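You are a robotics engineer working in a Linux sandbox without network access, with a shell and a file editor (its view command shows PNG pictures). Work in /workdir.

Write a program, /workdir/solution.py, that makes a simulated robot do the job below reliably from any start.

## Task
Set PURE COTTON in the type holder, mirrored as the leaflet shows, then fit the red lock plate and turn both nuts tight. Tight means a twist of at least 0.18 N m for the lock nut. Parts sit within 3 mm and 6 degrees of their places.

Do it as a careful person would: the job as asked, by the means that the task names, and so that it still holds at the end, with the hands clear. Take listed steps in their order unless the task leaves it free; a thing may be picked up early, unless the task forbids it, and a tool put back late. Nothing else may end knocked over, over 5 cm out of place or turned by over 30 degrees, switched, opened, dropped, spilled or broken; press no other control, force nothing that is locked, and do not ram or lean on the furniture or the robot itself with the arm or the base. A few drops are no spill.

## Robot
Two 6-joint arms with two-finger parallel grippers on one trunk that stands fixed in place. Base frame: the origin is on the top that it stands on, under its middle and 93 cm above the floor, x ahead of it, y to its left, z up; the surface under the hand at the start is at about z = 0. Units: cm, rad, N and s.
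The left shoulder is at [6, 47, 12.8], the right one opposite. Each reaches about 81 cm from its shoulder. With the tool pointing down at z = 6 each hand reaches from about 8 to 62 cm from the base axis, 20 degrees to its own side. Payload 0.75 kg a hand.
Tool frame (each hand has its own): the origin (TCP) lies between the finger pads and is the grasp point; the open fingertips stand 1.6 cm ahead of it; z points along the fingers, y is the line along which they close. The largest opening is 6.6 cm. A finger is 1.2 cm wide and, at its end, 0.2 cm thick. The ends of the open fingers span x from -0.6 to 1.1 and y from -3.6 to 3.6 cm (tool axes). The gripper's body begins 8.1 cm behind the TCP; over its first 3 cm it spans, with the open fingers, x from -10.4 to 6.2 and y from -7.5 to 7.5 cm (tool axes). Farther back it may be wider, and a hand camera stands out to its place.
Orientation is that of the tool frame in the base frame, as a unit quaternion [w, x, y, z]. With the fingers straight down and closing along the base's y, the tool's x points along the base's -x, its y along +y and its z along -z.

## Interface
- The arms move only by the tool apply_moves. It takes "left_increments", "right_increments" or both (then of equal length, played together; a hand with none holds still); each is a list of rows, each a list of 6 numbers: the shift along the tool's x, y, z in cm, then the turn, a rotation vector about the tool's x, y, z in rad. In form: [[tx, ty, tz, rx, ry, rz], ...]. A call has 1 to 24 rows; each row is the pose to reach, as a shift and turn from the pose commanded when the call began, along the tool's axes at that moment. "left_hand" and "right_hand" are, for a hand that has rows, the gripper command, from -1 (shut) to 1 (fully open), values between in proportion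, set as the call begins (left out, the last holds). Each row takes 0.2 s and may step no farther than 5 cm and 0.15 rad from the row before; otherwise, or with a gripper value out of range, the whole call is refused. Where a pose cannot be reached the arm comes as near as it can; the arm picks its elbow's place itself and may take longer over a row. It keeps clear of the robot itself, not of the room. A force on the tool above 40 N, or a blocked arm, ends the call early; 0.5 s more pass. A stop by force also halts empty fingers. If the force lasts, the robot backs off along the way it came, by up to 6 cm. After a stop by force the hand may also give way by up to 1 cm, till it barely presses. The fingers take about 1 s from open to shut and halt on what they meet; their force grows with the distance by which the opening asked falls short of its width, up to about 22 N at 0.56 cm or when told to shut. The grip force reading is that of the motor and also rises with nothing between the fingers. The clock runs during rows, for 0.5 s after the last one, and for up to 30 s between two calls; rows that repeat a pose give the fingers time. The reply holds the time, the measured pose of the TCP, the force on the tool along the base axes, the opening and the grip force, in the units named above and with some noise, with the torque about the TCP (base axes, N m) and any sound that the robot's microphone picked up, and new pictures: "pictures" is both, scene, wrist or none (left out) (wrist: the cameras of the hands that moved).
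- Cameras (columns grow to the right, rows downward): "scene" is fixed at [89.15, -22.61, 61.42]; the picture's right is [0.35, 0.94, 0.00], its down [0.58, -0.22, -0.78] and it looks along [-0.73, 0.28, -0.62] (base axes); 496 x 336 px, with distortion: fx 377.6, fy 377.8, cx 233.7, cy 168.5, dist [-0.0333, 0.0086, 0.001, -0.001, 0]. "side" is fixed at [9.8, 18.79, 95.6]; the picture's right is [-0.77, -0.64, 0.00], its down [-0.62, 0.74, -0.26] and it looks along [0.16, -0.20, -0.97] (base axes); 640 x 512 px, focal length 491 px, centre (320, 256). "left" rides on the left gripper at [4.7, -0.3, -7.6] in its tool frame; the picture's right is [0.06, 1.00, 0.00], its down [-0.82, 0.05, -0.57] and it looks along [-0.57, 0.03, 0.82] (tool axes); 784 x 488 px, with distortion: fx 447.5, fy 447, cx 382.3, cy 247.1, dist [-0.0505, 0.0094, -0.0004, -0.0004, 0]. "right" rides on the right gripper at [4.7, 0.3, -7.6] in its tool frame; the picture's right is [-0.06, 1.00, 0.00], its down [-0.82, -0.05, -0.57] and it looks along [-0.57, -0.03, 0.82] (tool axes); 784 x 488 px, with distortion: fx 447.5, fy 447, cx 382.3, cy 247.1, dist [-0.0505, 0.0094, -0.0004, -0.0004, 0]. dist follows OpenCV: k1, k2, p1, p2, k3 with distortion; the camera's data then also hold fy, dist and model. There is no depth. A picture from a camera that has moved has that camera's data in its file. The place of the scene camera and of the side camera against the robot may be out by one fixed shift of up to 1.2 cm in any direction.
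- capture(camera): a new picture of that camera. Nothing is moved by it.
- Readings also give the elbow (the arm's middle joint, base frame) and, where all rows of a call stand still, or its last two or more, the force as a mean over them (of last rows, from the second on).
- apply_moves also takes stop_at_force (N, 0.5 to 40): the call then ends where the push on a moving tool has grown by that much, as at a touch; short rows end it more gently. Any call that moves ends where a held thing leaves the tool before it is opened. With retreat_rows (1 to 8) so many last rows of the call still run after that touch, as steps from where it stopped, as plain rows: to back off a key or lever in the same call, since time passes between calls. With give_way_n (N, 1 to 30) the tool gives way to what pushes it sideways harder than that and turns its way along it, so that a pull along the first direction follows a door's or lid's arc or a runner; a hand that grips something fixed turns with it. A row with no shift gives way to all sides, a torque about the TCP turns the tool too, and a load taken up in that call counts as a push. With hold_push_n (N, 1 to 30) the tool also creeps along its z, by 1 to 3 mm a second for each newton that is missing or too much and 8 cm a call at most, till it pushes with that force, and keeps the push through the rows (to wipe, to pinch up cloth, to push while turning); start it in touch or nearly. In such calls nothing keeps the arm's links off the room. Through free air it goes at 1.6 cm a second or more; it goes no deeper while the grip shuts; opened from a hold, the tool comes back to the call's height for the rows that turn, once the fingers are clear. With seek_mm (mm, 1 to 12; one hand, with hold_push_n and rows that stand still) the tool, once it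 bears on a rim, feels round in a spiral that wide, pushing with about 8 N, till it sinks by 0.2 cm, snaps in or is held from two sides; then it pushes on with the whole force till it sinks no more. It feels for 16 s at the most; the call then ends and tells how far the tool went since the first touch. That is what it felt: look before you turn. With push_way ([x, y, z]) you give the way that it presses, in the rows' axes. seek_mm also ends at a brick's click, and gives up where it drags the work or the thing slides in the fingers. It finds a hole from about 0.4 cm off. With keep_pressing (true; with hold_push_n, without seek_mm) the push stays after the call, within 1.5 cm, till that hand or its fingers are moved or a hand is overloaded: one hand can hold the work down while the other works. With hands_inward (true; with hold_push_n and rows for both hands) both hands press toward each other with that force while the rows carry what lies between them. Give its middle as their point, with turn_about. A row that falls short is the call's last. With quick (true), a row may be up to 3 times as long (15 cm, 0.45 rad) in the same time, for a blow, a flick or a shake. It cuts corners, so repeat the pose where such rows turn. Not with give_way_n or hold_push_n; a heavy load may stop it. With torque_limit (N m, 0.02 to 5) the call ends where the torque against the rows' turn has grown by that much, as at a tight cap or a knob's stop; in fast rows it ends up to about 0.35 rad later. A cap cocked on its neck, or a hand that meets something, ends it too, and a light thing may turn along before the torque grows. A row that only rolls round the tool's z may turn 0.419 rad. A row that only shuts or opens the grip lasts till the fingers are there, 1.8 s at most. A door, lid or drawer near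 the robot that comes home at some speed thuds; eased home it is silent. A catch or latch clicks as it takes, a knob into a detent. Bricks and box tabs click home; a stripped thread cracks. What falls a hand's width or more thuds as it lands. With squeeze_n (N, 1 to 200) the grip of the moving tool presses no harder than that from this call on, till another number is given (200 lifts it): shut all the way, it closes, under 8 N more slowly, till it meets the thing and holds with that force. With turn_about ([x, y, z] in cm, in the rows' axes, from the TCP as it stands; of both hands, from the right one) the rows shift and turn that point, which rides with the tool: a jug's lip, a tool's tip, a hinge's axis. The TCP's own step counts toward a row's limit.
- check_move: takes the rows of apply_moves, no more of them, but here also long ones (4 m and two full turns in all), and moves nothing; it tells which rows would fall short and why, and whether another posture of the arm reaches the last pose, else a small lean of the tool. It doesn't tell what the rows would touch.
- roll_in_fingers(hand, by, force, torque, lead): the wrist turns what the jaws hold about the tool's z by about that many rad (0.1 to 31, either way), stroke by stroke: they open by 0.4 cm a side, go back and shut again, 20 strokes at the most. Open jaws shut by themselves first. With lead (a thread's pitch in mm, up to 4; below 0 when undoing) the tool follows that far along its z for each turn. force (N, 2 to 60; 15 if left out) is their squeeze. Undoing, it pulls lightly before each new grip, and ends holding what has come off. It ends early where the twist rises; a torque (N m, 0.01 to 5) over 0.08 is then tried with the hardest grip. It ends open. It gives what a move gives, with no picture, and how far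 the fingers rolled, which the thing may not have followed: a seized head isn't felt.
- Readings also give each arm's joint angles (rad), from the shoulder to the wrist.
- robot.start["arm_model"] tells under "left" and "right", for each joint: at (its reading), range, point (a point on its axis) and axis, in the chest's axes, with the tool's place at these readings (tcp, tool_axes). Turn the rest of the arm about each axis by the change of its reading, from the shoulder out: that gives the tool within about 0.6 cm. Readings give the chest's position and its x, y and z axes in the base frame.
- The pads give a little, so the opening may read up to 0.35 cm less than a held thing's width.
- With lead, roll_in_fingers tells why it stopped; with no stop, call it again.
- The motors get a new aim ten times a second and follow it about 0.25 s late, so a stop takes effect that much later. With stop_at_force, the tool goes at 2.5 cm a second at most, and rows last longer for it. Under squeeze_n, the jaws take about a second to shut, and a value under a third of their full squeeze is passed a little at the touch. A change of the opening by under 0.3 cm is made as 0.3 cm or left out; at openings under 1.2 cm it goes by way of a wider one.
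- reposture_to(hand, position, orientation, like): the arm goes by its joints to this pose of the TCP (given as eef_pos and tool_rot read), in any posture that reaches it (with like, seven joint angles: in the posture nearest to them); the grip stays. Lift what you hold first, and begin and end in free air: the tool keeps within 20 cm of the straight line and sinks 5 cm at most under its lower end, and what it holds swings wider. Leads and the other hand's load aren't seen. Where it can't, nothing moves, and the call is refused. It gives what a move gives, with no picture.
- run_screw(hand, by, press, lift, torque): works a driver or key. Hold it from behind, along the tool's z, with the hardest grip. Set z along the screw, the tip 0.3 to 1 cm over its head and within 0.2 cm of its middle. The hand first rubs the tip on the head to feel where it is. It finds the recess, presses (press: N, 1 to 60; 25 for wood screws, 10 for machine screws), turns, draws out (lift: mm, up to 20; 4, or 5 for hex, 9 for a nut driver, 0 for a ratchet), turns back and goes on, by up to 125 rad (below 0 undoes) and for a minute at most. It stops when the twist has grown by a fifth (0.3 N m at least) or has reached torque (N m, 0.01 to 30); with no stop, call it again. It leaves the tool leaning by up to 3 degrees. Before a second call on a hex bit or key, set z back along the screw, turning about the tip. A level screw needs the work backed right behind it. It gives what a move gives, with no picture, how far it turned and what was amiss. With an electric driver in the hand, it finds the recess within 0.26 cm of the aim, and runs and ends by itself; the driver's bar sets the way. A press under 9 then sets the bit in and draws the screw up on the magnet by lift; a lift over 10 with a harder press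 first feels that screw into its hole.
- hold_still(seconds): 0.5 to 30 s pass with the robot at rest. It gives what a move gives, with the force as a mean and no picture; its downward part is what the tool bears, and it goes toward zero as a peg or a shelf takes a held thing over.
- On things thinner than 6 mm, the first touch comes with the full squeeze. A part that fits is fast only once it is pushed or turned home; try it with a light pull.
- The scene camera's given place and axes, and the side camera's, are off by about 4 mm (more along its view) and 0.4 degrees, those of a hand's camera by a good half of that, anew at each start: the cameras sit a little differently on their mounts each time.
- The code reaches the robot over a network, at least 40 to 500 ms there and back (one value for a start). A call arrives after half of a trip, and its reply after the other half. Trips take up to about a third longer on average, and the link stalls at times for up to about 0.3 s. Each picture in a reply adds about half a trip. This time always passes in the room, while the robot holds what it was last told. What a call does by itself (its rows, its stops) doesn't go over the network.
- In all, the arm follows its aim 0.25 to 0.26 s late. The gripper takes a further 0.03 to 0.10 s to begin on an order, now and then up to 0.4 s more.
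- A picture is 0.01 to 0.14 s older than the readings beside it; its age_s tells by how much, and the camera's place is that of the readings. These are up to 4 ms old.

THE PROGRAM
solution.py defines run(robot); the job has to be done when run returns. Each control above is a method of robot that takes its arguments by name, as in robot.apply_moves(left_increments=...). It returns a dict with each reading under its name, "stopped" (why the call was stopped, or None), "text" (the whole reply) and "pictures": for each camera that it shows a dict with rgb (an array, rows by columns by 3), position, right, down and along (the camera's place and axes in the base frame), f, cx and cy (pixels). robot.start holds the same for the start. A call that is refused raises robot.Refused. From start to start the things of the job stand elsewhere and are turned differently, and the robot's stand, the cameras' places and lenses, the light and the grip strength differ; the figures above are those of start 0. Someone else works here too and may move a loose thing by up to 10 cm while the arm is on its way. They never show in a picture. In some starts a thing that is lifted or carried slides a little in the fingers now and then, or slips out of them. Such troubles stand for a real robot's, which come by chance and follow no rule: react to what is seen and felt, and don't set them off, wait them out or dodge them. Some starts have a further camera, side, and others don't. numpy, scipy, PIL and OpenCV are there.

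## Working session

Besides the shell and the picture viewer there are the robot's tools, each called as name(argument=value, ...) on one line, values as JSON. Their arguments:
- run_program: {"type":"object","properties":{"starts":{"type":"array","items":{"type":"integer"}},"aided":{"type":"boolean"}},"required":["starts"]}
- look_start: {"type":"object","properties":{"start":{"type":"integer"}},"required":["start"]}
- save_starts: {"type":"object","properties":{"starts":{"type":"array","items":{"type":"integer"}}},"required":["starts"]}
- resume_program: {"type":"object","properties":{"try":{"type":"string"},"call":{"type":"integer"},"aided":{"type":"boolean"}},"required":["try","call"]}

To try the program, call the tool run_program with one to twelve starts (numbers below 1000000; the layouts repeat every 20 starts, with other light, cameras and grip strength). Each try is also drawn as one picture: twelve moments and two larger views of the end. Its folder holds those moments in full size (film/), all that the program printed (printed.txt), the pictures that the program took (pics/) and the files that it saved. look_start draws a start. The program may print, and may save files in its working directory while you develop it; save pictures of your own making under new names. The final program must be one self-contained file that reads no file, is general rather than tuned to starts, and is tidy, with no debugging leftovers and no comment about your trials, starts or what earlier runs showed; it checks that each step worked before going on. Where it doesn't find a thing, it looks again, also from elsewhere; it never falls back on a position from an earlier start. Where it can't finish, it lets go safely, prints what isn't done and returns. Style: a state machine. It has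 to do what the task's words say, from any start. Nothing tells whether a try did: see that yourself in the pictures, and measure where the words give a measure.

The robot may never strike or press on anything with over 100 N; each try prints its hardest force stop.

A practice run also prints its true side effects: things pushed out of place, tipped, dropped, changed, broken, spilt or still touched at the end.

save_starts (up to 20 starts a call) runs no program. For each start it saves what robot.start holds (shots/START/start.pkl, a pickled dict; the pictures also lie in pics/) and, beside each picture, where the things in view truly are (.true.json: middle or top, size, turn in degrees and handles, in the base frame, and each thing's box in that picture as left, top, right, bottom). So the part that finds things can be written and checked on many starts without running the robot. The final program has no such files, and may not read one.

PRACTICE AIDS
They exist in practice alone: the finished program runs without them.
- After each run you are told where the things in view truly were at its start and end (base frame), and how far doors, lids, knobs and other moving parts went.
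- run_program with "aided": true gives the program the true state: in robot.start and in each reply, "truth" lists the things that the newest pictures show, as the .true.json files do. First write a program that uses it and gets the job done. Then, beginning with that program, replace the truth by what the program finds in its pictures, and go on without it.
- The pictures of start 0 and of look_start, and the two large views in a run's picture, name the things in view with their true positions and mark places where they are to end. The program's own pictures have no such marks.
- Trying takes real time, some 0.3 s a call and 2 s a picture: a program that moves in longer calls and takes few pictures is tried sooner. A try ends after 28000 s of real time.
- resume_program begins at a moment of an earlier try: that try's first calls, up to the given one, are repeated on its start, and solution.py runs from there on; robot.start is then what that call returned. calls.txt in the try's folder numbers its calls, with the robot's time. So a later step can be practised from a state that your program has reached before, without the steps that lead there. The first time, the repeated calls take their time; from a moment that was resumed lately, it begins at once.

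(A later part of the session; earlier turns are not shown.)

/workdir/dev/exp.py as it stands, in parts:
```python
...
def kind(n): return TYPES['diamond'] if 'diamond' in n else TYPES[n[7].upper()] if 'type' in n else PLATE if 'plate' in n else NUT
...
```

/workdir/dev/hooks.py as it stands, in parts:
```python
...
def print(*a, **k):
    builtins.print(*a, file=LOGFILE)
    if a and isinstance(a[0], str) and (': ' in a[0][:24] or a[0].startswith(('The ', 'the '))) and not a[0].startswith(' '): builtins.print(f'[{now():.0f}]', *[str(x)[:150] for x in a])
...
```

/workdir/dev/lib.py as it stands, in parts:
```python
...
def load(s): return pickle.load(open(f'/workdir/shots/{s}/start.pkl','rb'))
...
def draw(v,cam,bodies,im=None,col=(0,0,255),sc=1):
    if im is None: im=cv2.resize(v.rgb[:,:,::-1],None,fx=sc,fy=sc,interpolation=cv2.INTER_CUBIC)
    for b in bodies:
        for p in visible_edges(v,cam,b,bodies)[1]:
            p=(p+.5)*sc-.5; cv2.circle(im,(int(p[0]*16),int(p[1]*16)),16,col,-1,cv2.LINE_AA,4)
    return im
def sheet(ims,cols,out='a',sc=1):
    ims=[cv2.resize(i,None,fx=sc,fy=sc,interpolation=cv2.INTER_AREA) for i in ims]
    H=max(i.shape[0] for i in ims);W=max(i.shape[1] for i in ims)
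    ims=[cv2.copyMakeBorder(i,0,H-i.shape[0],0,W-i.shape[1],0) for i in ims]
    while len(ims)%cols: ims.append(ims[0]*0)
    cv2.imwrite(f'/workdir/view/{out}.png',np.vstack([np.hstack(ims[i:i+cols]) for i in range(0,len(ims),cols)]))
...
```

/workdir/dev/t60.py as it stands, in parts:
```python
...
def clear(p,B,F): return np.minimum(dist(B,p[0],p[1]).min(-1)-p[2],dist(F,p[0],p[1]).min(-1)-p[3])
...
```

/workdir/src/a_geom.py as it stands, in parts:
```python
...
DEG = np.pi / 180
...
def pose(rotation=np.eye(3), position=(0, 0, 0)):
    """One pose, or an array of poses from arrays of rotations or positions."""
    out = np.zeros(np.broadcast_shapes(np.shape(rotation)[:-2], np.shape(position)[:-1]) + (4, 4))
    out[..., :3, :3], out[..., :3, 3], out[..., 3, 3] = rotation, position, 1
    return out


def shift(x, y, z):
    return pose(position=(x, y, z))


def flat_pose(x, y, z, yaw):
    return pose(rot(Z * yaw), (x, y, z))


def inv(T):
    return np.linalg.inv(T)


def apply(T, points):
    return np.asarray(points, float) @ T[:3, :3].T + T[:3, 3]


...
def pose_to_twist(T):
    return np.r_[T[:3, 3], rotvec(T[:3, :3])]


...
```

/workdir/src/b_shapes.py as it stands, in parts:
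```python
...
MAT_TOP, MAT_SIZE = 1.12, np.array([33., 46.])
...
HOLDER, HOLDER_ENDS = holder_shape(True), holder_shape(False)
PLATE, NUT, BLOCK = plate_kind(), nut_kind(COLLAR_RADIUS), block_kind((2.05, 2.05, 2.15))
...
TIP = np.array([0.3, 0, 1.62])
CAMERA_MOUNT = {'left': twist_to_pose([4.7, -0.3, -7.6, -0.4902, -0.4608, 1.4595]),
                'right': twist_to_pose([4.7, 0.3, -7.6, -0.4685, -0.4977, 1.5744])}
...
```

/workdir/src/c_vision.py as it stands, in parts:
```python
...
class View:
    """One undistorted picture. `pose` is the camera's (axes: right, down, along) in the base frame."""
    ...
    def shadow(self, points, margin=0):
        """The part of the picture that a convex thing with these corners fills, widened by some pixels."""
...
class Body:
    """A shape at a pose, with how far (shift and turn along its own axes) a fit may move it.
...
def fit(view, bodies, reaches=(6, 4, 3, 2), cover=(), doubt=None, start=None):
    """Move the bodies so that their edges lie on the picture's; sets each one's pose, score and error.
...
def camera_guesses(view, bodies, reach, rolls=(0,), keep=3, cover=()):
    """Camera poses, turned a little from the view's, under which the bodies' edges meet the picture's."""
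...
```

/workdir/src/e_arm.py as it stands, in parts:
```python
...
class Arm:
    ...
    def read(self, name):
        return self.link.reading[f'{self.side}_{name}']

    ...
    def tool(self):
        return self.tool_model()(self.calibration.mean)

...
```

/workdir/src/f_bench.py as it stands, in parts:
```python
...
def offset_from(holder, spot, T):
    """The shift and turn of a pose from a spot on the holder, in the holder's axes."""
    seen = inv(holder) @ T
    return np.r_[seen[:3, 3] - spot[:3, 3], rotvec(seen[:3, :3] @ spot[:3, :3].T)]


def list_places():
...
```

```bash
cd /workdir && ls runs | tr '\n' ' '; python3 - <<'EOF'
import glob,re
# final steer residuals of plate fits in the dev logs
for f in sorted(glob.glob('/workdir/runs/0[2-4]*/log.txt')):
    L=open(f).read().split('\n')
    for i,l in enumerate(L):
        if l.startswith('release'):
            nxt=[x for x in L[i:i+14] if 'place ' in x]
            if nxt and 'plate' in nxt[0]:
                pre=L[max(0,i-6):i]
                st=[x.strip() for x in pre if 'steer' in x][-1:]; ld=[x.strip() for x in pre if 'load' in x][-1:]; h=[x.strip()[:60] for x in pre if 'holder' in x][-1:]
                print(f.split('/')[-2],*st,*h,'|',nxt[0].strip()[17:22])
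EOF
```

```text
002_start1 003_start1 004_start1 005_start13 006_start13 007_start13 008_start13 009_start13 010_start13 011_start13 012_start13 013_start0 013_start17 013_start9 014_start2 015_start2 016_start10 016_start13 017_start10 018_start2 019_start18 020_start100 020_start101 020_start103 020_start104 020_start106 020_start107 020_start108 020_start109 020_start111 020_start114 020_start117 020_start118 021_start121 021_start123 022_start121 022_start123 023_start120 023_start124 024_start126 024_start127 024_start128 024_start129 024_start131 024_start134 025_start122 025_start125 025_start130 025_start132 025_start133 025_start135 025_start136 025_start137 025_start138 025_start139 025_start141 025_start143 026_start139 026_start159 027_start102 027_start110 030_start144 030_start145 030_start146 030_start147 030_start148 030_start149 031_start160 031_start161 031_start162 031_start163 031_start164 031_start165 031_start166 031_start167 031_start168 031_start179 032_start150 032_start151 032_start152 032_start163 033_start153 033_start154 033_start163 034_start169 034_start170 034_start171 034_start172 034_start173 034_start174 034_start175 034_start176 034_start177 034_start178 035_start200 035_start201 035_start202 035_start203 035_start204 035_start205 035_start206 035_start207 035_start208 035_start209 036_start207 037_start7 038_start209 039_start209 040_start209 041_start209 042_start7 043_start210 043_start211 043_start212 043_start213 043_start214 043_start219 043_start227 043_start228 043_start229 043_start235 044_start220 044_start221 044_start222 044_start223 044_start224 044_start225 044_start226 044_start236 044_start237 044_start238 045_start224 045_start244 045_start264 046_start224 046_start264 046_start284 046_start304 047_start240 047_start243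 047_start246 047_start247 047_start248 047_start249 047_start251 047_start254 047_start257 047_start259 022_start123 steer [-0.01 -0.01  0.17] holder 0.75 off [-0.01 -0.03  0.1  -0.08  0.28 -0.41] at [32 | 0.90 
023_start120 steer [-0.05  0.03  0.16] holder 0.77 off [ 0.05  0.02  0.06  0.3  -0.03  0.02] at [26 | 0.85 
023_start124 steer [-0.05  0.09  0.03] holder 0.68 off [-0.08  0.08  0.19 -0.62  0.15 -0.72] at [33 | 0.89 
024_start126 steer [-0.12 -0.08  0.01] holder 0.79 off [-0.06  0.01  0.18  0.04  0.34  0.33] at [39 | 0.87 
024_start127 steer [-0.1   0.01  0.15] holder 0.82 off [-0.11  0.01  0.08 -0.11  0.08  0.33] at [29 | 0.88 
024_start128 steer [-0.03 -0.01  0.06] holder 0.82 off [-0.   -0.04  0.16  0.32  0.48  0.19] at [28 | 0.92 
024_start129 steer [-0.08  0.02 -0.26] holder 0.81 off [-0.01 -0.04  0.18  0.21  0.34  0.04] at [33 | 0.87 
024_start131 steer [-0.03  0.11  0.  ] holder 0.79 off [ 0.11  0.04  0.16 -0.41  0.05 -0.58] at [27 | 0.89 
024_start134 steer [-0.12 -0.08  0.11] holder 0.76 off [ 0.04 -0.08  0.23  0.27  0.   -0.3 ] at [27 | 0.89 
025_start122 steer [-0.07  0.01 -0.1 ] holder 0.79 off [-0.03 -0.03  0.22 -0.41  0.78  0.17] at [21 | 0.88 
025_start125 steer [-0.06 -0.01  0.12] holder 0.79 off [0.08 0.05 0.15 0.07 0.18 0.  ] at [28.63 -3 | 0.90 
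025_start130 steer [0.02 0.12 0.11] holder 0.80 off [ 0.13  0.07  0.1   0.02  0.02 -0.06] at [29 | 0.88 
025_start132 steer [-0.08  0.08  0.01] holder 0.83 off [ 0.02 -0.03  0.05  0.01  0.24  0.32] at [33 | 0.85 
025_start133 steer [-0.06 -0.09 -0.06] holder 0.80 off [0.01 0.04 0.17 0.08 0.14 0.2 ] at [25.54 -2 | 0.89 
025_start135 steer [-0.06 -0.04  0.01] holder 0.79 off [ 0.05 -0.07  0.19 -0.03  0.39  0.18] at [27 | 0.89 
025_start136 steer [-0.11  0.03 -0.39] holder 0.78 off [-0.18  0.05  0.07  0.39  0.52 -0.15] at [33 | 0.86 
025_start137 steer [-0.08  0.06  0.13] holder 0.86 off [-0.02  0.01  0.2  -0.15  0.44  0.09] at [23 | 0.90 
025_start138 steer [ 0.02 -0.01  0.18] holder 0.68 off [ 0.03 -0.06  0.04  0.07 -0.39  0.41] at [35 | 0.83 
025_start141 steer [-0.02 -0.06  0.02] holder 0.78 off [ 0.16 -0.02  0.15  0.26  0.16 -0.62] at [34 | 0.86 
025_start143 steer [-0.03 -0.03 -0.02] holder 0.84 off [ 0.04  0.    0.12 -0.28  0.38 -0.07] at [32 | 0.86 
026_start139 steer [ 0.05 -0.03  0.07] holder 0.90 off [-0.06 -0.06  0.24  0.22  0.07  0.19] at [28 | 0.88 
026_start159 steer [ 0.07 -0.04 -0.29] holder 0.78 off [ 0.11 -0.07  0.08  0.43  0.03  0.01] at [29 | 0.87 
027_start102 steer [ 0.02 -0.06  0.06] holder 0.74 off [ 0.1  -0.   -0.    0.1  -0.06  0.05] at [21 | 0.88 
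027_start110 steer [-0.09 -0.04  0.11] holder 0.74 off [-0.05 -0.06  0.04  0.45  0.15  0.21] at [29 | 0.89 
030_start144 steer [-0.05 -0.09 -0.13] holder 0.76 off [ 0.04 -0.05 -0.   -0.35  0.    0.06] at [33 | 0.88 
030_start145 steer [ 0.1  -0.09 -0.22] holder 0.69 off [ 0.05 -0.07  0.01  0.06 -0.12 -0.25] at [28 | 0.91 
030_start146 steer [ 0.11 -0.12  0.06] holder 0.79 off [-0.06 -0.07  0.02 -0.19 -0.24 -0.2 ] at [38 | 0.84 
030_start147 steer [ 0.08 -0.   -0.23] holder 0.74 off [ 0.01  0.04 -0.03  0.01 -0.08  0.08] at [29 | 0.90 
030_start148 steer [ 0.19 -0.19 -0.29] holder 0.69 off [ 0.13 -0.14  0.06  0.18  0.11 -0.47] at [28 | 0.91 
030_start149 steer [-0.03 -0.05  0.11] holder 0.75 off [-0.04  0.01 -0.05 -0.42 -0.16 -0.06] at [33 | 0.90 
031_start160 steer [ 0.01  0.01 -0.25] holder 0.80 off [ 0.06 -0.01  0.15  0.05  0.19 -0.12] at [26 | 0.90 
031_start161 steer [-0.04 -0.05  0.  ] holder 0.74 off [ 0.09  0.07  0.26  0.63 -0.19  0.01] at [34 | 0.88 
031_start162 steer [ 0.02 -0.04  0.05] holder 0.83 off [ 0.12 -0.01  0.09 -0.36  0.29 -0.04] at [21 | 0.90 
031_start163 steer [ 0.01 -0.04 -0.08] holder 0.68 off [-0.1  -0.    0.08  0.02  0.2  -0.19] at [32 | 0.89 
031_start164 steer [-0.09 -0.09 -0.24] holder 0.81 off [-0.04 -0.02  0.23 -0.17  0.53  0.24] at [33 | 0.87 
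031_start165 steer [0.01 0.02 0.17] holder 0.76 off [-0.11 -0.02  0.19 -0.24  0.52  0.03] at [28 | 0.85 
031_start166 steer [ 0.02  0.01 -0.1 ] holder 0.76 off [0.05 0.01 0.09 0.14 0.17 0.34] at [39.21 -5 | 0.89 
031_start167 steer [-0.08 -0.05  0.04] holder 0.71 off [-0.    0.02  0.08  0.35  0.    0.28] at [29 | 0.93 
031_start168 steer [-0.02 -0.03  0.16] holder 0.84 off [ 0.02 -0.05  0.05 -0.2   0.16  0.22] at [28 | 0.93 
031_start179 steer [-0.    0.06 -0.04] holder 0.82 off [-0.03  0.02  0.1   0.01  0.31  0.08] at [29 | 0.90 
032_start150 steer [ 0.15 -0.19 -0.21] holder 0.60 off [ 0.01 -0.2   0.02  0.18  0.02  0.18] at [29 | 0.91 
032_start151 steer [ 0.06  0.01 -0.39] holder 0.71 off [ 0.12 -0.03  0.1   0.3  -0.01 -0.21] at [27 | 0.90 
032_start152 steer [-0.07  0.04 -0.08] holder 0.83 off [-0.03  0.04  0.08  0.56  0.2   0.23] at [33 | 0.89 
032_start163 steer [-0.03 -0.03  0.08] holder 0.84 off [ 0.04  0.   -0.05  0.38 -0.01  0.05] at [32 | 0.88 
033_start153 steer [ 0.03  0.01 -0.01] holder 0.62 off [-0.15 -0.01  0.12  0.57  0.13  0.12] at [25 | 0.90 
033_start154 steer [-0.04  0.    0.17] holder 0.57 off [-0.19 -0.04  0.09  0.02  0.2  -0.1 ] at [27 | 0.92 
033_start163 steer [ 0.09 -0.   -0.04] holder 0.75 off [ 0.03  0.03 -0.05  0.35 -0.07  0.07] at [32 | 0.90 
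034_start169 steer [-0.07 -0.13  0.16] holder 0.84 off [ 0.03 -0.14  0.27 -0.1   0.48 -0.  ] at [33 | 0.90 
034_start170 steer [-0.08 -0.08  0.03] holder 0.75 off [-0.03 -0.09  0.08 -0.01  0.24  0.28] at [29 | 0.84 
034_start171 steer [ 0.01 -0.11  0.  ] holder 0.82 off [ 0.12 -0.16  0.09 -0.3  -0.1  -0.37] at [27 | 0.90 
034_start172 steer [ 0.01 -0.02  0.04] holder 0.80 off [ 0.03 -0.08  0.2   0.08  0.49  0.44] at [33 | 0.86 
034_start173 steer [ 0.04 -0.07 -0.22] holder 0.81 off [ 0.08  0.01  0.11 -0.14 -0.04 -0.09] at [25 | 0.91 
034_start174 steer [-0.06 -0.1   0.15] holder 0.79 off [ 0.05 -0.11  0.28  0.85 -0.59  0.19] at [27 | 0.87 
034_start175 steer [-0.08  0.04  0.17] holder 0.82 off [-0.05 -0.01  0.16 -0.41  0.39  0.11] at [27 | 0.89 
034_start176 steer [-0.04  0.02 -0.13] holder 0.71 off [-0.04  0.02  0.17  0.07 -0.51  0.16] at [33 | 0.89 
034_start177 steer [ 0.    0.01 -0.17] holder 0.74 off [ 0.01  0.01  0.17 -0.09  0.   -0.38] at [23 | 0.91 
034_start178 steer [-0.02 -0.02 -0.19] holder 0.73 off [0.07 0.01 0.09 0.17 0.1  0.14] at [35.67 -3 | 0.82 
045_start224 steer [-0.05 -0.06 -0.06] holder 0.80 off [ 0.01 -0.    0.17 -0.13  0.36  0.17] at [34 | 0.85 
045_start244 steer [-0.1  -0.01 -0.19] holder 0.80 off [-0.02 -0.07  0.32  0.09  0.33  0.01] at [33 | 0.90 
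```

```bash
cd /workdir/dev && cat > t83.py <<'EOF'
from exp import *
import json
def pic(run,n):
    f=glob.glob(f'/workdir/runs/{run}/pics/{int(n):03d}_*.png')[0]; d=json.load(open(f[:-3]+'json')); d['rgb']=cv2.imread(f)[:,:,::-1]
    v=View(d); v.side=f.split('_')[-1][:-4]; v.clear&=cv2.erode(np.uint8(v.rgb.max(-1)>38),np.ones((7,7)))>0; return v
if __name__=='__main__':
  ims=[]; places=list_places()
  for n in(518,520,525):
    v=pic('047_start249',n); H=flat_pose(34,1.2,MAT_TOP,-91*DEG); tool=v.pose@inv(CAMERA_MOUNT[v.side])
    best=None
    for dx in(-.4,0,.4):
      for dz in (-.3,0,.3):
        for dy in(-.3,0,.3):
          R=np.c_[tool[:3,1],np.cross(Z,tool[:3,1]),Z]; R=R if R[:,0]@H[:3,0]>0 else R*(-1,-1,1)
          b=Body(PLATE.shape,pose(R,apply(tool,TIP))@shift(dy,dx,dz-.35),[.3,.3,.3,.1,.1,.05]); fit(v,[b],(16,12,7,4,2,2))
          if best is None or b.score>best.score: best=b
    P=best; v.clear&=~v.shadow(apply(P.pose,PLATE.hull),8)
    def bodies(): return [Body(HOLDER,H)]+[Body(p.kind.shape,H@p.spot@shift(.1,0,0),p.play) for p in places[:12]]
    opts=[]
    for st in camera_guesses(v,bodies(),60,np.arange(-3,4)*2*DEG,6):
        B=bodies(); cam,info=fit(v,B,(10,7,5,3,2,2),(),np.diag([.5,.5,.5,.03,.03,.05])**2,st)
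        opts.append((sum(b.score*b.count for b in B)/sum(b.count for b in B),cam,B,info))
    sc,cam,B,info=max(opts,key=lambda o:o[0]); Hs=v.pose@inv(cam)@H
    print(n,'tip',apply(tool,TIP),'plate %.2f'%P.score,'in tool',pose_to_twist(inv(tool)@P.pose)[:3],'holder %.2f'%sc,sum(b.count for b in B),pose_to_twist(inv(H)@Hs)*[1,1,1,57,57,57],'plate off',offset_from(Hs,places[12].spot,P.pose)*[1,1,1,57,57,57])
    im=draw(v,cam,B); v.clear[:]=True; ims.append(draw(v,v.pose,[P],im,(255,255,0)))
  sheet(ims,2)
EOF
python3 t83.py
```

```text
518 tip [33.51 -5.91  8.14] plate 0.91 in tool [ 0.19 -0.06  2.02] holder 0.72 529 [ 1.08  0.12  0.51  1.24 -2.32 -3.11] plate off [-0.02  0.01  4.84  0.51  2.51  0.18]
520 tip [33.56 -6.14  6.15] plate 0.92 in tool [ 0.2  -0.06  2.02] holder 0.73 352 [ 0.86  0.07  0.22 -0.36 -1.24 -3.  ] plate off [ 0.27 -0.01  3.26  1.61  1.58 -0.29]
525 tip [33.64 -6.12  4.66] plate 0.91 in tool [ 0.21 -0.07  2.01] holder 0.70 281 [ 0.92 -0.01  0.39  0.75 -1.23 -2.87] plate off [0.15 0.19 1.61 0.64 1.01 0.07]
```

View /workdir/view/a.png

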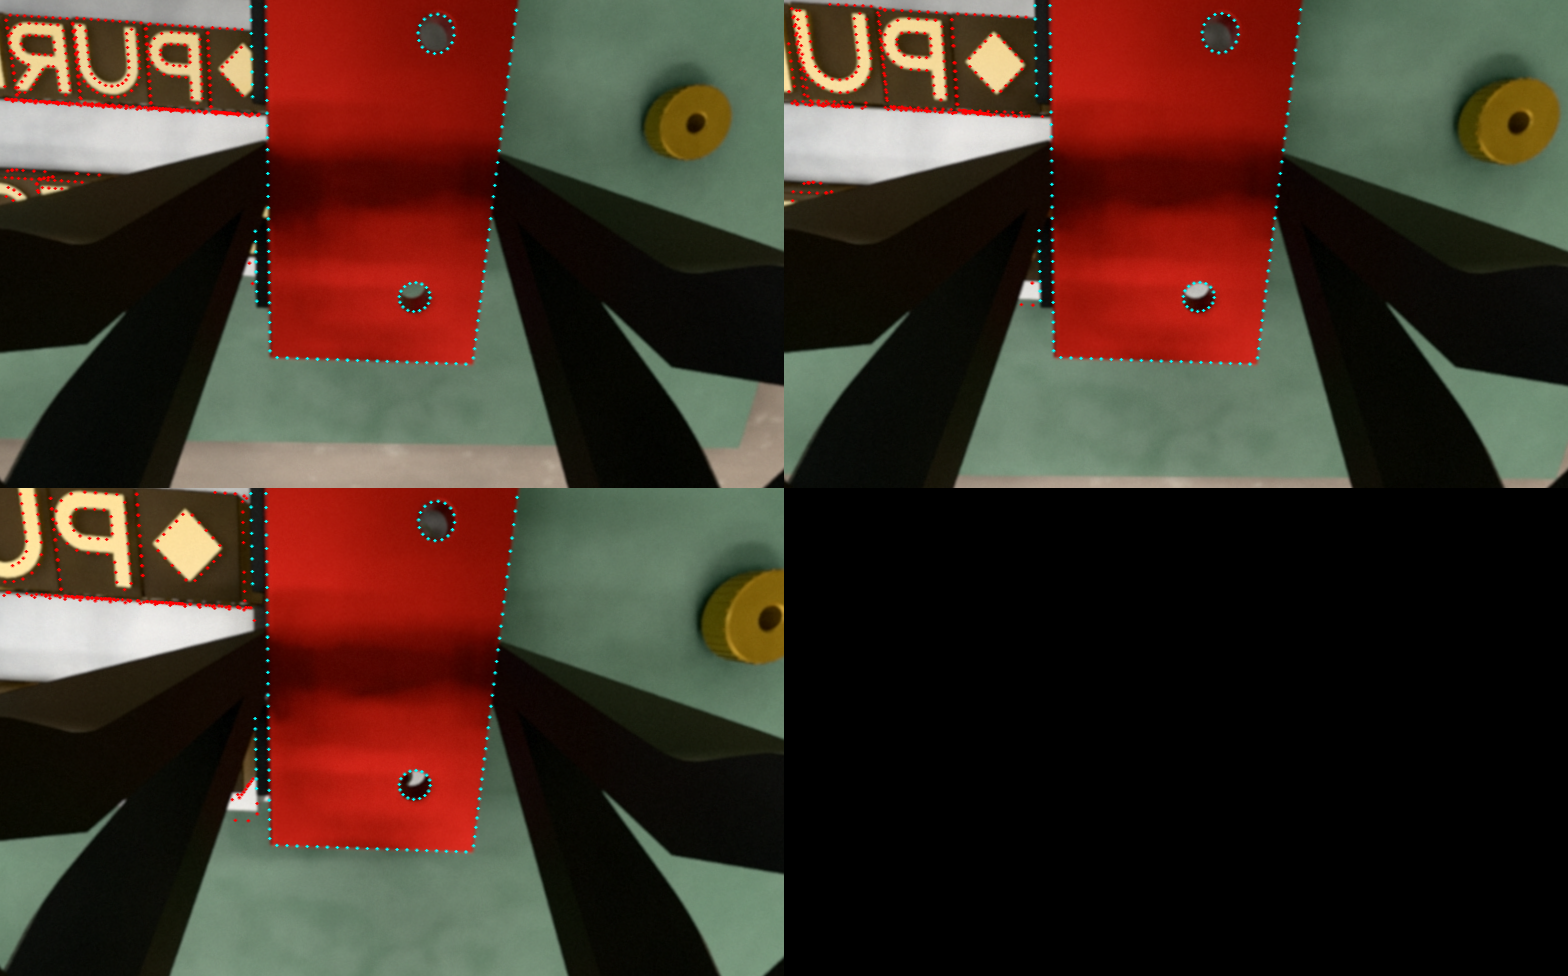

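```bash
cd /workdir; ls; wc -l src/*
```

```text
__pycache__
backups
build.sh
dev
pics
runs
shots
solution.py
src
start0
view
   107 src/a_geom.py
   189 src/b_shapes.py
   233 src/c_vision.py
   328 src/d_find.py
   340 src/e_arm.py
   188 src/f_bench.py
   167 src/g_plan.py
   189 src/h_skills.py
   506 src/i_job.py
  2247 total
```

```bash
cd /workdir; cat src/i_job.py
```

```text
# ---------------------------------------------------------------- the state machine

class Job(Skills):
    """Each state does one step and returns the next state."""
    NUT_OPENING = 4.8
    TIGHT = 0.24  # N m as the wrist reads it: 0.18 on the nut, and the wrist's own friction

    def __init__(self, robot):
        super().__init__(robot)
        self.tries = collections.Counter()
        self.plan = self.doubtful = self.unseen = self.nut = self.stroke = None
        self.survey_views, self.checked = [], False
        self.hitches = Trouble, robot.Refused, ValueError, cv2.error  # the last two come of a useless picture

    def run(self):
        state = self.prepare
        while state:
            try:
                state = state()
            except self.hitches as trouble:
                print(f'{state.__name__}: {trouble}')
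                self.bench.holder_known &= not isinstance(trouble, HolderLost)
                state = self.recover if self.may('recover', 30) else None
        self.finish()

    def may(self, what, limit):
        self.tries[what] += 1
        return self.tries[what] <= limit

    # Getting to know the bench

    def prepare(self):
        """Find the hand cameras' mounts and the mat, and get one arm out of the way."""
        pictures = self.link.robot.start['pictures']
        for arm in self.arms:
            arm.calibrate_mount(pictures[arm.side])
        mat = find_mat([View(picture) for picture in pictures.values()])
        self.bench = Bench(shift(35, 0, 0) if mat is None else mat, self.calibration)
        self.park(self.arms[1])
        return self.find_holder

    def find_holder(self):
        """Look for the holder from above, and tell its two ends apart."""
        if not self.may('find holder', 10):
            return None
        bench, calibration = self.bench, self.calibration
        for n, (x, y) in enumerate([(-4, -1), (3, 0), (-7, -9), (-7, 9), (7, -9), (7, 9)], self.tries['find holder'] - 1):
            target = apply(bench.mat, (x, y, MAT_TOP))
            bearing = self.bearing_of(target) - n % 3 * 0.7
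            rough = find_holder(self.look_at(target, 33, bearing, 15 * DEG), bench.mat)
            if rough is not None:
                view = self.look_at(rough[:3, 3], 28, bearing + wrap(yaw_of(rough) + np.pi / 2 * n - bearing, np.pi), 25 * DEG)
                rough = find_holder(view, bench.mat)
            if rough is not None:
                cover = [self.see_load(view)] if self.arm.load else []
                matches = []
                for turn in (0, np.pi):
                    calibration.put_holder(rough @ pose(rot(Z * turn)), 1.2)
                    matches.append(self.match_holder(view, cover, by_ends=True))
                worse, best = sorted(matches, key=lambda match: match.score)
                calibration.put_holder(best.holder, 3)
                if best.score > worse.score + 0.1 and self.learn(view, best):
                    bench.holder_known = True
                    return self.choose
        return self.find_holder

    def calibrate(self):
        """Learn the working arm's errors from pictures of the holder from several sides."""
        centre, good = self.bench.holder[:3, 3] + Z, 0
        for bearing, slant, distance in ((0, 40, 21), (70, 30, 22), (130, 40, 19), (-60, 45, 19), (-125, 28, 22), (30, 20, 25), (180, 35, 22)):
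            view = self.look_at(centre, distance, self.bearing_of(centre) + bearing * DEG, slant * DEG)
            good += self.learn(view, self.match_holder(view, by_ends=True))
            if good == 5:
                break
        if good < 4:
            raise HolderLost('the holder was not seen often enough')
        self.arm.calibrated = True
        return self.choose

    def begin_survey(self):
        """Mark the ground on which parts are to be looked for, more of it each time."""
        if not self.may('survey', 8):
            return None
        bench = self.bench
        spots = apply(bench.mat, grid(np.arange(-27.5, 19, 2), np.arange(-26, 35, 2), [2.5]))
        near = beyond_mat(bench.mat, spots) < 3.3 + 3 * (self.tries['survey'] - 1)
        self.unseen, self.survey_views = spots[near & (Terrain(bench.mat, []).over(spots, 0.5) > 0)], []
        bench.forget()
        if self.tries['survey'] % 3 == 0:
            bench.foreign = []
        return self.check_holder if bench.set_parts() else self.choose

    def survey(self):
        """Take pictures with the working arm of as much of the unseen ground as it can see well."""
        arm, bench = self.arm, self.bench
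        rounds = self.tries['survey']
        targets = apply(bench.mat, grid(np.linspace(-15, 15, 5), np.linspace(-21, 21, 6), [2.5])) + (rounds - 1) % 3
        tools, rays = viewpoints(arm, bench.terrain(), targets, 28 - 3 * ((rounds - 1) % 2))
        tools = tools[angle_between(rays, -Z) < 28 * DEG]
        shows = arm.would_show(tools, self.unseen)
        last = all(other.surveyed == rounds or other is arm for other in self.arms)
        while True:
            best = (shows.sum(1) / (6 + arm.effort(tools))).argmax()
            if shows[best].sum() < (1 if last else 14):
                break
            self.travel(tools[best], opening=arm.FULL_GAP)
            self.survey_views.append(arm.look())
            self.unseen, shows = self.unseen[~shows[best]], shows[:, ~shows[best]]
        arm.surveyed = rounds
        if not last:
            self.use(next(other for other in self.arms if other is not arm))
            return self.choose
        for view in self.survey_views:
            view.pose = view.camera_model(self.calibration.mean)
        mat = find_mat(self.survey_views)
        bench.mat = bench.mat if mat is None else mat
        for view in self.survey_views:
            bench.observe(view)
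        self.unseen, self.survey_views = None, []
        return self.choose

    def inspect(self):
        """Look from several sides at something that does not lie as parts usually do, till it is clear."""
        bench, vague = self.bench, self.doubtful
        outward, taken, views, middles = bench.outward(vague.centre), [], [], []
        others = bench.set_parts() + [other for other in bench.parts if other.sure]
        bench.parts.remove(vague)
        bench.foreign.append(vague)
        score, part = 0, None
        for turn, slant in ((30, 25), (-100, 45), (150, 45), (-160, 40), (80, 40)):
            bearing = np.arctan2(-outward[1], -outward[0]) + (turn + 40 * self.tries['survey'] - 40) * DEG
            view = self.look_at(vague.centre, 21 if vague.kind is PLATE else 17, bearing, slant * DEG, self.arms, taken)
            seen = min(find_parts(view, bench.mat, others), key=lambda seen: apart(view, vague, seen), default=None)
            taken.append(view)
            if seen is None or apart(view, vague, seen) > 2.6:
                if len(taken) > len(views) + 1:
                    break
                continue
            if seen.sure and not bench.on_holder(seen):
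                score, part = 1, seen
                break
            views.append(view)
            middles.append(view.project(seen.centre))
            if len(views) > 1:
                score, part = identify(views, vague.kind, meeting_point(views, middles, np.ones(len(views))))
                part, clear = part and levelled(part), True
                if part and not part.kind.fitting:
                    part, clear = read_block(part, views, outward)
                if part and clear and score > 0.74 or len(views) > 2 and score < 0.45:
                    break
        if not views:
            bench.foreign.remove(vague)
            for view in taken:
                bench.observe(view)
        elif part and score > (0.6 if beyond_mat(bench.mat, part.centre) < 2 else 0.72):
            bench.foreign.remove(vague)
            place = bench.place_of(part)
            if place:
                place.filled = True
            else:
                bench.add(part)
        return self.choose

    # Deciding

    def choose(self):
        """Decide what has to be done next."""
        bench, places = self.bench, self.bench.open_places()
        if not self.may('step', 200):
            return None
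        if not bench.holder_known:
            return self.find_holder
        if self.arm.load:
            return self.choose_for_load
        if not self.arm.calibrated:
            return self.calibrate
        if self.unseen is not None:
            return self.survey
        if not self.tries['survey']:
            return self.begin_survey
        self.nut = next((place for place in bench.places if place.kind is NUT and place.filled and not place.tight), None)
        if not self.checked and (self.nut or not places or places[0].kind is PLATE):
            return self.check_holder
        if self.nut:
            return self.reach_nut
        return self.choose_part if places else None

    def choose_part(self):
        """Plan for a part that is needed now; failing that, find out more or make room."""
        bench, places = self.bench, self.bench.open_places()
        strays = [part for part in bench.parts if bench.on_holder(part)]
        known = [part for part in strays or bench.parts if part.sure]
        wanted = [part for part in known if strays or any(part.kind is place.kind for place in places)]
        lying = [part for part in known if not part.upright and part.kind not in (PLATE, NUT) and places[0].kind in TYPES.values()]
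        self.plan = self.plan_for(wanted) or self.plan_for(lying)
        if self.plan:
            return self.approach
        unsure = [part for part in strays or bench.parts if not part.sure and (strays or (part.kind is PLATE) == (places[0].kind is PLATE))]
        if unsure and not wanted:
            self.doubtful = min(unsure, key=lambda part: beyond_mat(bench.mat, part.centre))
            return self.inspect
        for part in wanted + lying:
            for other in sorted(bench.parts, key=lambda other: norm(other.centre - part.centre))[1:]:
                if norm(other.centre - part.centre) < 4 + other.kind.size.max():
                    self.doubtful, self.plan = other, self.plan_for([other] * other.sure, [])
                    if self.plan or not other.sure:
                        return self.approach if other.sure else self.inspect
            self.plan = plan_push(bench, self.arms, part)
            if self.plan:
                return self.approach
        return self.begin_survey

    def plan_for(self, parts, places=None, arms=None):
        """The best plan that takes one of these parts to an open place, or else brings it nearer to that."""
        bench = self.bench
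        places = bench.open_places() if places is None else places
        grips = [[grip._replace(cost=grip.cost + 4 * (grip.arm is not self.arm)) for grip in grips_of(bench, arms or self.arms, part)]
                 for part in parts]
        plans = [plan_fit(bench, some, place) for part, some in zip(parts, grips) for place in places if place.kind is part.kind]
        if not any(plans):
            plans = [plan_put(bench, self.arms, some) for some in grips]
        return min(filter(None, plans), key=lambda plan: plan.cost, default=None)

    def choose_for_load(self):
        """After a hitch, try the same place once more, and else put the part down."""
        bench, plan = self.bench, self.plan
        grips = [plan.grip._replace(hold=self.arm.load.pose)]
        again = plan.place in bench.open_places() and self.may((plan.place, self.tries['pick']), 2)
        self.plan = (again and plan_fit(bench, grips, plan.place)) or plan_put(bench, self.arms, grips, anyhow=True)
        if not self.plan:
            self.plan = plan
            return None
        return self.set_part if self.plan.place else self.put_aside

    # Moving a part

    def approach(self):
        """Hover over the part, look at it from close by and plan again with what is seen."""
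        bench, grip = self.bench, self.plan.grip
        self.use(grip.arm)
        hover = grip.part.pose @ grip.tool @ APPROACH
        self.travel(hover, self.arm.FULL_GAP)
        view = self.arm.look()
        bench.observe(view)
        part = bench.confirm(view, grip.part)
        places = [self.plan.place] if self.plan.place else []
        plan = part and (self.plan_for([part], places, [self.arm]) or not grip.opening and plan_push(bench, [self.arm], part))
        if not plan:
            return self.choose
        self.plan = plan
        change = pose_to_twist(inv(hover) @ part.pose @ plan.grip.tool @ APPROACH)
        near = norm(change[:3]) < 1.6 and norm(change[3:]) < 25 * DEG
        return self.go_down if near or not self.may(('approach', self.tries['step']), 2) else self.approach

    def go_down(self):
        """Lower the fingers round the part, or beside it."""
        arm, grip = self.arm, self.plan.grip
        tool = grip.part.pose @ grip.tool
        if norm(rotvec(arm.tool[:3, :3].T @ tool[:3, :3])) > 25 * DEG:
            self.travel(tool @ APPROACH)
        arm.nudge(tool @ shift(0, 0, -2.8), 1., opening=grip.opening)
        self.steer(tool @ shift(0, 0, -2.1), (0.15, 0.15, 0.5), 2)
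        if (abs(self.steer(tool, (0.15, 0.15, 0.25), 5)) > (0.4, 0.4, 0.55)).any():
            self.bench.doubt(grip.part)
            raise Trouble('the fingers do not get down to the part')
        return self.pick if grip.opening else self.push

    def pick(self):
        """Take hold, check the opening and lift."""
        arm, grip = self.arm, self.plan.grip
        part = grip.part
        self.tries['pick'] += 1
        arm.grip(0, rows=4)
        if abs(arm.gap + 0.08 - np.ptp(part.kind.hull @ grip.hold[1, :3])) > (0.33 if part.upright else 0.55):
            self.bench.doubt(part)
            raise Trouble('the part was not gripped')
        self.bench.parts.remove(part)
        arm.load = Part(part.kind, grip.hold.copy())
        arm.lift(Z * 4)
        return self.set_part if self.plan.place else self.put_aside

    def push(self):
        """Slide the part along with the shut fingers, and see where it has come to."""
        arm, part = self.arm, self.plan.grip.part
        tool, way = part.pose @ self.plan.grip.tool, (self.plan.spot - part.pose)[:3, 3]
        for length in np.linspace(0, norm(way) + 0.8, 5)[1:]:
            self.steer(shift(*unit(way) * length) @ tool, 0.3, 2)
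        part.pose = self.plan.spot
        self.bench.add(part)
        arm.lift(tool[:3, :3] @ APPROACH[:3, 3] - 0.5 * unit(way))
        arm.grip(arm.FULL_GAP)
        self.bench.observe(arm.look())
        return self.choose

    def put_aside(self):
        """Put the part down on the mat, and see how it has come to rest."""
        arm, bench, plan = self.arm, self.bench, self.plan
        tool = plan.spot @ inv(plan.grip.hold)
        self.travel(shift(0, 0, 3.5) @ tool)
        self.see_load(arm.look())
        tool[2, 3] += MAT_TOP + 0.03 - apply(tool, arm.load.hull)[:, 2].min()
        self.steer(shift(0, 0, 0.8) @ tool, 0.4, 2)
        self.steer(tool, (0.4, 0.4, 0.15), 3)
        part = levelled(arm.carried, 40 * DEG)
        part.pose[2, 3] += MAT_TOP - part.hull[:, 2].min()
        self.let_go(min(plan.grip.opening + 0.6, arm.FULL_GAP), tool[:3, :3] @ APPROACH[:3, 3])
        bench.add(part)
        if not part.upright:
            bench.doubt(part)
        bench.observe(arm.look())
        return self.choose

    def set_part(self):
        """Lower the part onto the studs, or between the rails a little aside and slide it up to the row."""
        arm, place, spot = self.arm, self.plan.place, self.plan.spot
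        holder = self.bench.holder
        aside = 0.5 * (place.kind not in (PLATE, NUT))

        def goal(x, z):
            tool = holder @ shift(x, 0, z) @ spot @ inv(arm.load.pose)
            if not arm.can_reach(tool, 0.1):
                raise Trouble(f'the place of the {place.kind.name} is out of reach')
            return tool

        def height():
            return (inv(holder) @ arm.carried.pose - spot)[2, 3]

        def entered():
            return height() < place.entry - 0.25

        self.travel(goal(aside, place.entry + 3))
        holder = self.sight()
        self.steer(goal(aside, place.entry + 1.1), (0.2, 0.2, 0.4), 2)
        holder = self.sight()
        fine = 0.2 if aside else 0.07, 0.06, 0.25
        self.steer(goal(aside, place.entry + 0.3), fine, 5)
        for _ in range(4 if aside else 2):
            arm.nudge(goal(aside, max(place.entry - 0.5, height() - 0.9)), 0.4)
            if entered():
                break
            self.steer(goal(aside, height()), fine, 2)
        if not entered() and not aside:
            arm.feel()
            holder = self.sight()
        if not entered():
            raise Trouble(f'the {place.kind.name} does not go in')
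        if aside:
            self.steer(goal(aside, 0.22), (0.4, 0.2, 0.2), 2)
            self.steer(goal(-0.05, 0.22), (0.09, 0.2, 0.3), 3)
        self.steer(goal(-0.05 * bool(aside), place.depth), (0.12, 0.2, 0.2), 2)
        holder = self.sight()
        if height() > place.entry - 0.22:
            raise Trouble(f'the {place.kind.name} has not gone in')
        return self.release

    def release(self):
        """Let the part go in its place, and see that it sits there."""
        place = self.plan.place
        self.let_go(self.arm.gap + (0.5 if place.kind is PLATE else 1.6), Z * 4.5)
        place.filled, place.spot, self.checked = True, self.plan.spot, place.kind is NUT
        self.arm.grip(self.arm.FULL_GAP)
        view = self.arm.look()
        self.verify(view, self.see_holder(view), place)
        return self.choose

    def verify(self, view, holder, place):
        """See that a part sits in its place. If two pictures deny it, it and those after it are loose again."""
        for again in (False, True):
            if again:
                point = apply(holder @ place.spot, place.kind.middle)
                view = self.look_at(point, 16, yaw_of(holder) - np.sign(place.spot[1, 3]) * np.pi / 2, 35 * DEG, earlier=[view])
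                holder = self.see_holder(view)
            body, off = self.see_place(view, holder, place)
            if body.score > 0.45 and (abs(off) < place.tolerance).all():
                return
        print(f'the {place.kind.name} does not sit in its place')
        self.bench.unfill(place, Part(place.kind, body.pose, body.score > 0.6))

    def check_holder(self):
        """Look over everything that has been set, before the plate goes on and at the end."""
        bench = self.bench
        views = []
        for x in (-3, 3):
            point = apply(bench.holder, (x, 0, 3))
            views.append(self.look_at(point, 21, self.bearing_of(point), 10 * DEG))
            holder = self.see_holder(views[-1])
            for place in bench.places:
                if place.filled and (place.spot[0, 3] < 0) == (x < 0) and views[-1].sees(views[-1].project(apply(holder @ place.spot, place.kind.hull))).mean() > 0.8:
                    self.verify(views[-1], holder, place)
        self.checked = True
        return self.choose

    # Turning a nut

    def reach_nut(self):
        """Bring the open fingers down beside the nut, with the wrist wound back."""
        foot = (self.bench.holder @ self.nut.spot)[:3, 3] + Z * 0.5
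        cost, tools, arm = min(((*self.over_nut(arm, foot), arm) for arm in self.arms), key=lambda o: o[0] + 0.01 * (o[2] is not self.arm))
        if tools is None:
            raise Trouble('the nut is out of reach')
        self.use(arm)
        self.stroke = arm.hand_of * arm.joints_for(tools[[0, -1]])[:, 5]
        self.travel(tools[0] @ shift(0, 0, -3.5), self.NUT_OPENING)
        self.centre_on_nut(1.9, 0.3)
        return self.start_thread

    def centre_on_nut(self, height, within):
        """Bring the tips of the open fingers round the nut, so high over the plate."""
        view = self.arm.look()
        seat = self.see_holder(view) @ self.nut.spot
        body = max((fitted(view, NUT, seat @ shift(0, 0, z), (0.3, 0.3, 0.15, 0.02, 0.02, 0), (9, 5, 3, 2)) for z in (0, 0.3, 0.6)),
                   key=lambda body: body.score)
        if body.score < 0.45 or norm((body.pose - seat)[:2, 3]) > 0.6:
            self.checked = False
            if not self.may(('miss', self.nut), 1):
                self.bench.unfill(self.nut, Part(NUT, body.pose, sure=False))
            raise Trouble('the nut is not on its stud')
        target = pose(self.arm.tool[:3, :3], (*body.pose[:2, 3], seat[2, 3] + height)) @ shift(0, 0, -TIP[2])
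        within = np.array([within, within, 0.22])
        if (abs(self.steer(target, within, 5)) > within + 0.3).any():
            raise Trouble('the fingers do not come round the nut')

    def grip_nut(self, roll):
        """Wind the open hand to a roll, centre it on the nut and shut."""
        arm = self.arm
        arm.roll(roll - arm.rolled, 0.4)
        self.centre_on_nut(0.6, 0.1)
        arm.grip(0, rows=4)
        if not 2.05 < arm.gap < 2.65:
            raise Trouble('the nut was not gripped')

    def start_thread(self):
        """The first stroke bears down a little, or the arm's wandering could lift the nut off its stud."""
        return self.run_nut_down(press=1.1)

    def run_nut_down(self, press=0.):
        """One long stroke, which ends early where the nut meets the plate."""
        arm = self.arm
        if not self.may(('stroke', self.nut), 30):
            return None
        self.grip_nut(self.stroke[0])
        if press:
            arm.aim_higher(-press)
        stopped = arm.roll(self.stroke[1] - self.stroke[0], 0.27, torque_limit=0.08)
        seated = stopped or arm.twist > self.TIGHT
        if press and not stopped:
            arm.aim_higher(press)
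        arm.grip(self.NUT_OPENING)
        return self.tighten_nut if seated else self.run_nut_down

    def tighten_nut(self):
        """Short strokes till the nut withstands the twist. How well the pads hold changes from grip to grip."""
        arm, twists = self.arm, []
        roll = np.clip(arm.rolled - 0.4, self.stroke[0], self.stroke[1] - 0.9)
        while len(twists) < 6 and max(twists, default=0) < self.TIGHT + 0.06:
            self.grip_nut(roll + 0.15 * (len(twists) % 3))
            arm.roll(0.41, 0.41)
            twists.append(arm.twist)
            arm.grip(self.NUT_OPENING)
            if len(twists) > 1 and max(twists) < 0.13:
                return self.run_nut_down
        self.nut.tight, self.checked = max(twists) > self.TIGHT, False
        if not self.nut.tight and self.may(('tighten', self.nut), 3):
            return self.tighten_nut
        arm.lift(Z * 5)
        return self.choose if self.nut.tight else None

    # Hitches and the end

    def recover(self):
        """Get the hand free. A part that has left the fingers is looked for again."""
        arm = self.arm
        lost = arm.load
        arm.load = None
        arm.grip(None)
        if lost and arm.gap > 1.2:
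            arm.load = lost
        else:
            arm.grip(min(max(arm.gap, 2.2) + 1.5, arm.FULL_GAP))
        if self.bench.terrain().headroom(arm.tool, arm.gap, arm.load) < 3 and self.may(('lift', self.tries['step']), 2):
            arm.lift(Z * 4.5)
        return self.begin_survey if lost and not arm.load else self.choose

    def finish(self):
        """Put down what is still held, take the hands away and tell what is not done."""
        for step in (self.put_down, lambda: self.park(self.arm)):
            try:
                step()
            except self.hitches as trouble:
                print(f'finish: {trouble}')
        undone = [f'the {p.kind.name} is not ' + ('tight' if p.filled else 'in its place')
                  for p in self.bench.places if not p.filled or p.kind is NUT and not p.tight]
        print('Not done: ' + '; '.join(undone) + '.' if undone else 'The type is set, the plate is fitted and both nuts are tight.')

    def put_down(self):
        arm = self.arm
        if arm.load:
            self.plan = plan_put(self.bench, self.arms, [self.plan.grip], anyhow=True)
            if self.plan:
                self.put_aside()
        elif self.bench.terrain().headroom(arm.tool, arm.gap) < 2:
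            self.let_go(max(arm.gap, self.NUT_OPENING), Z * 5)


def run(robot):
    Job(robot).run()
```

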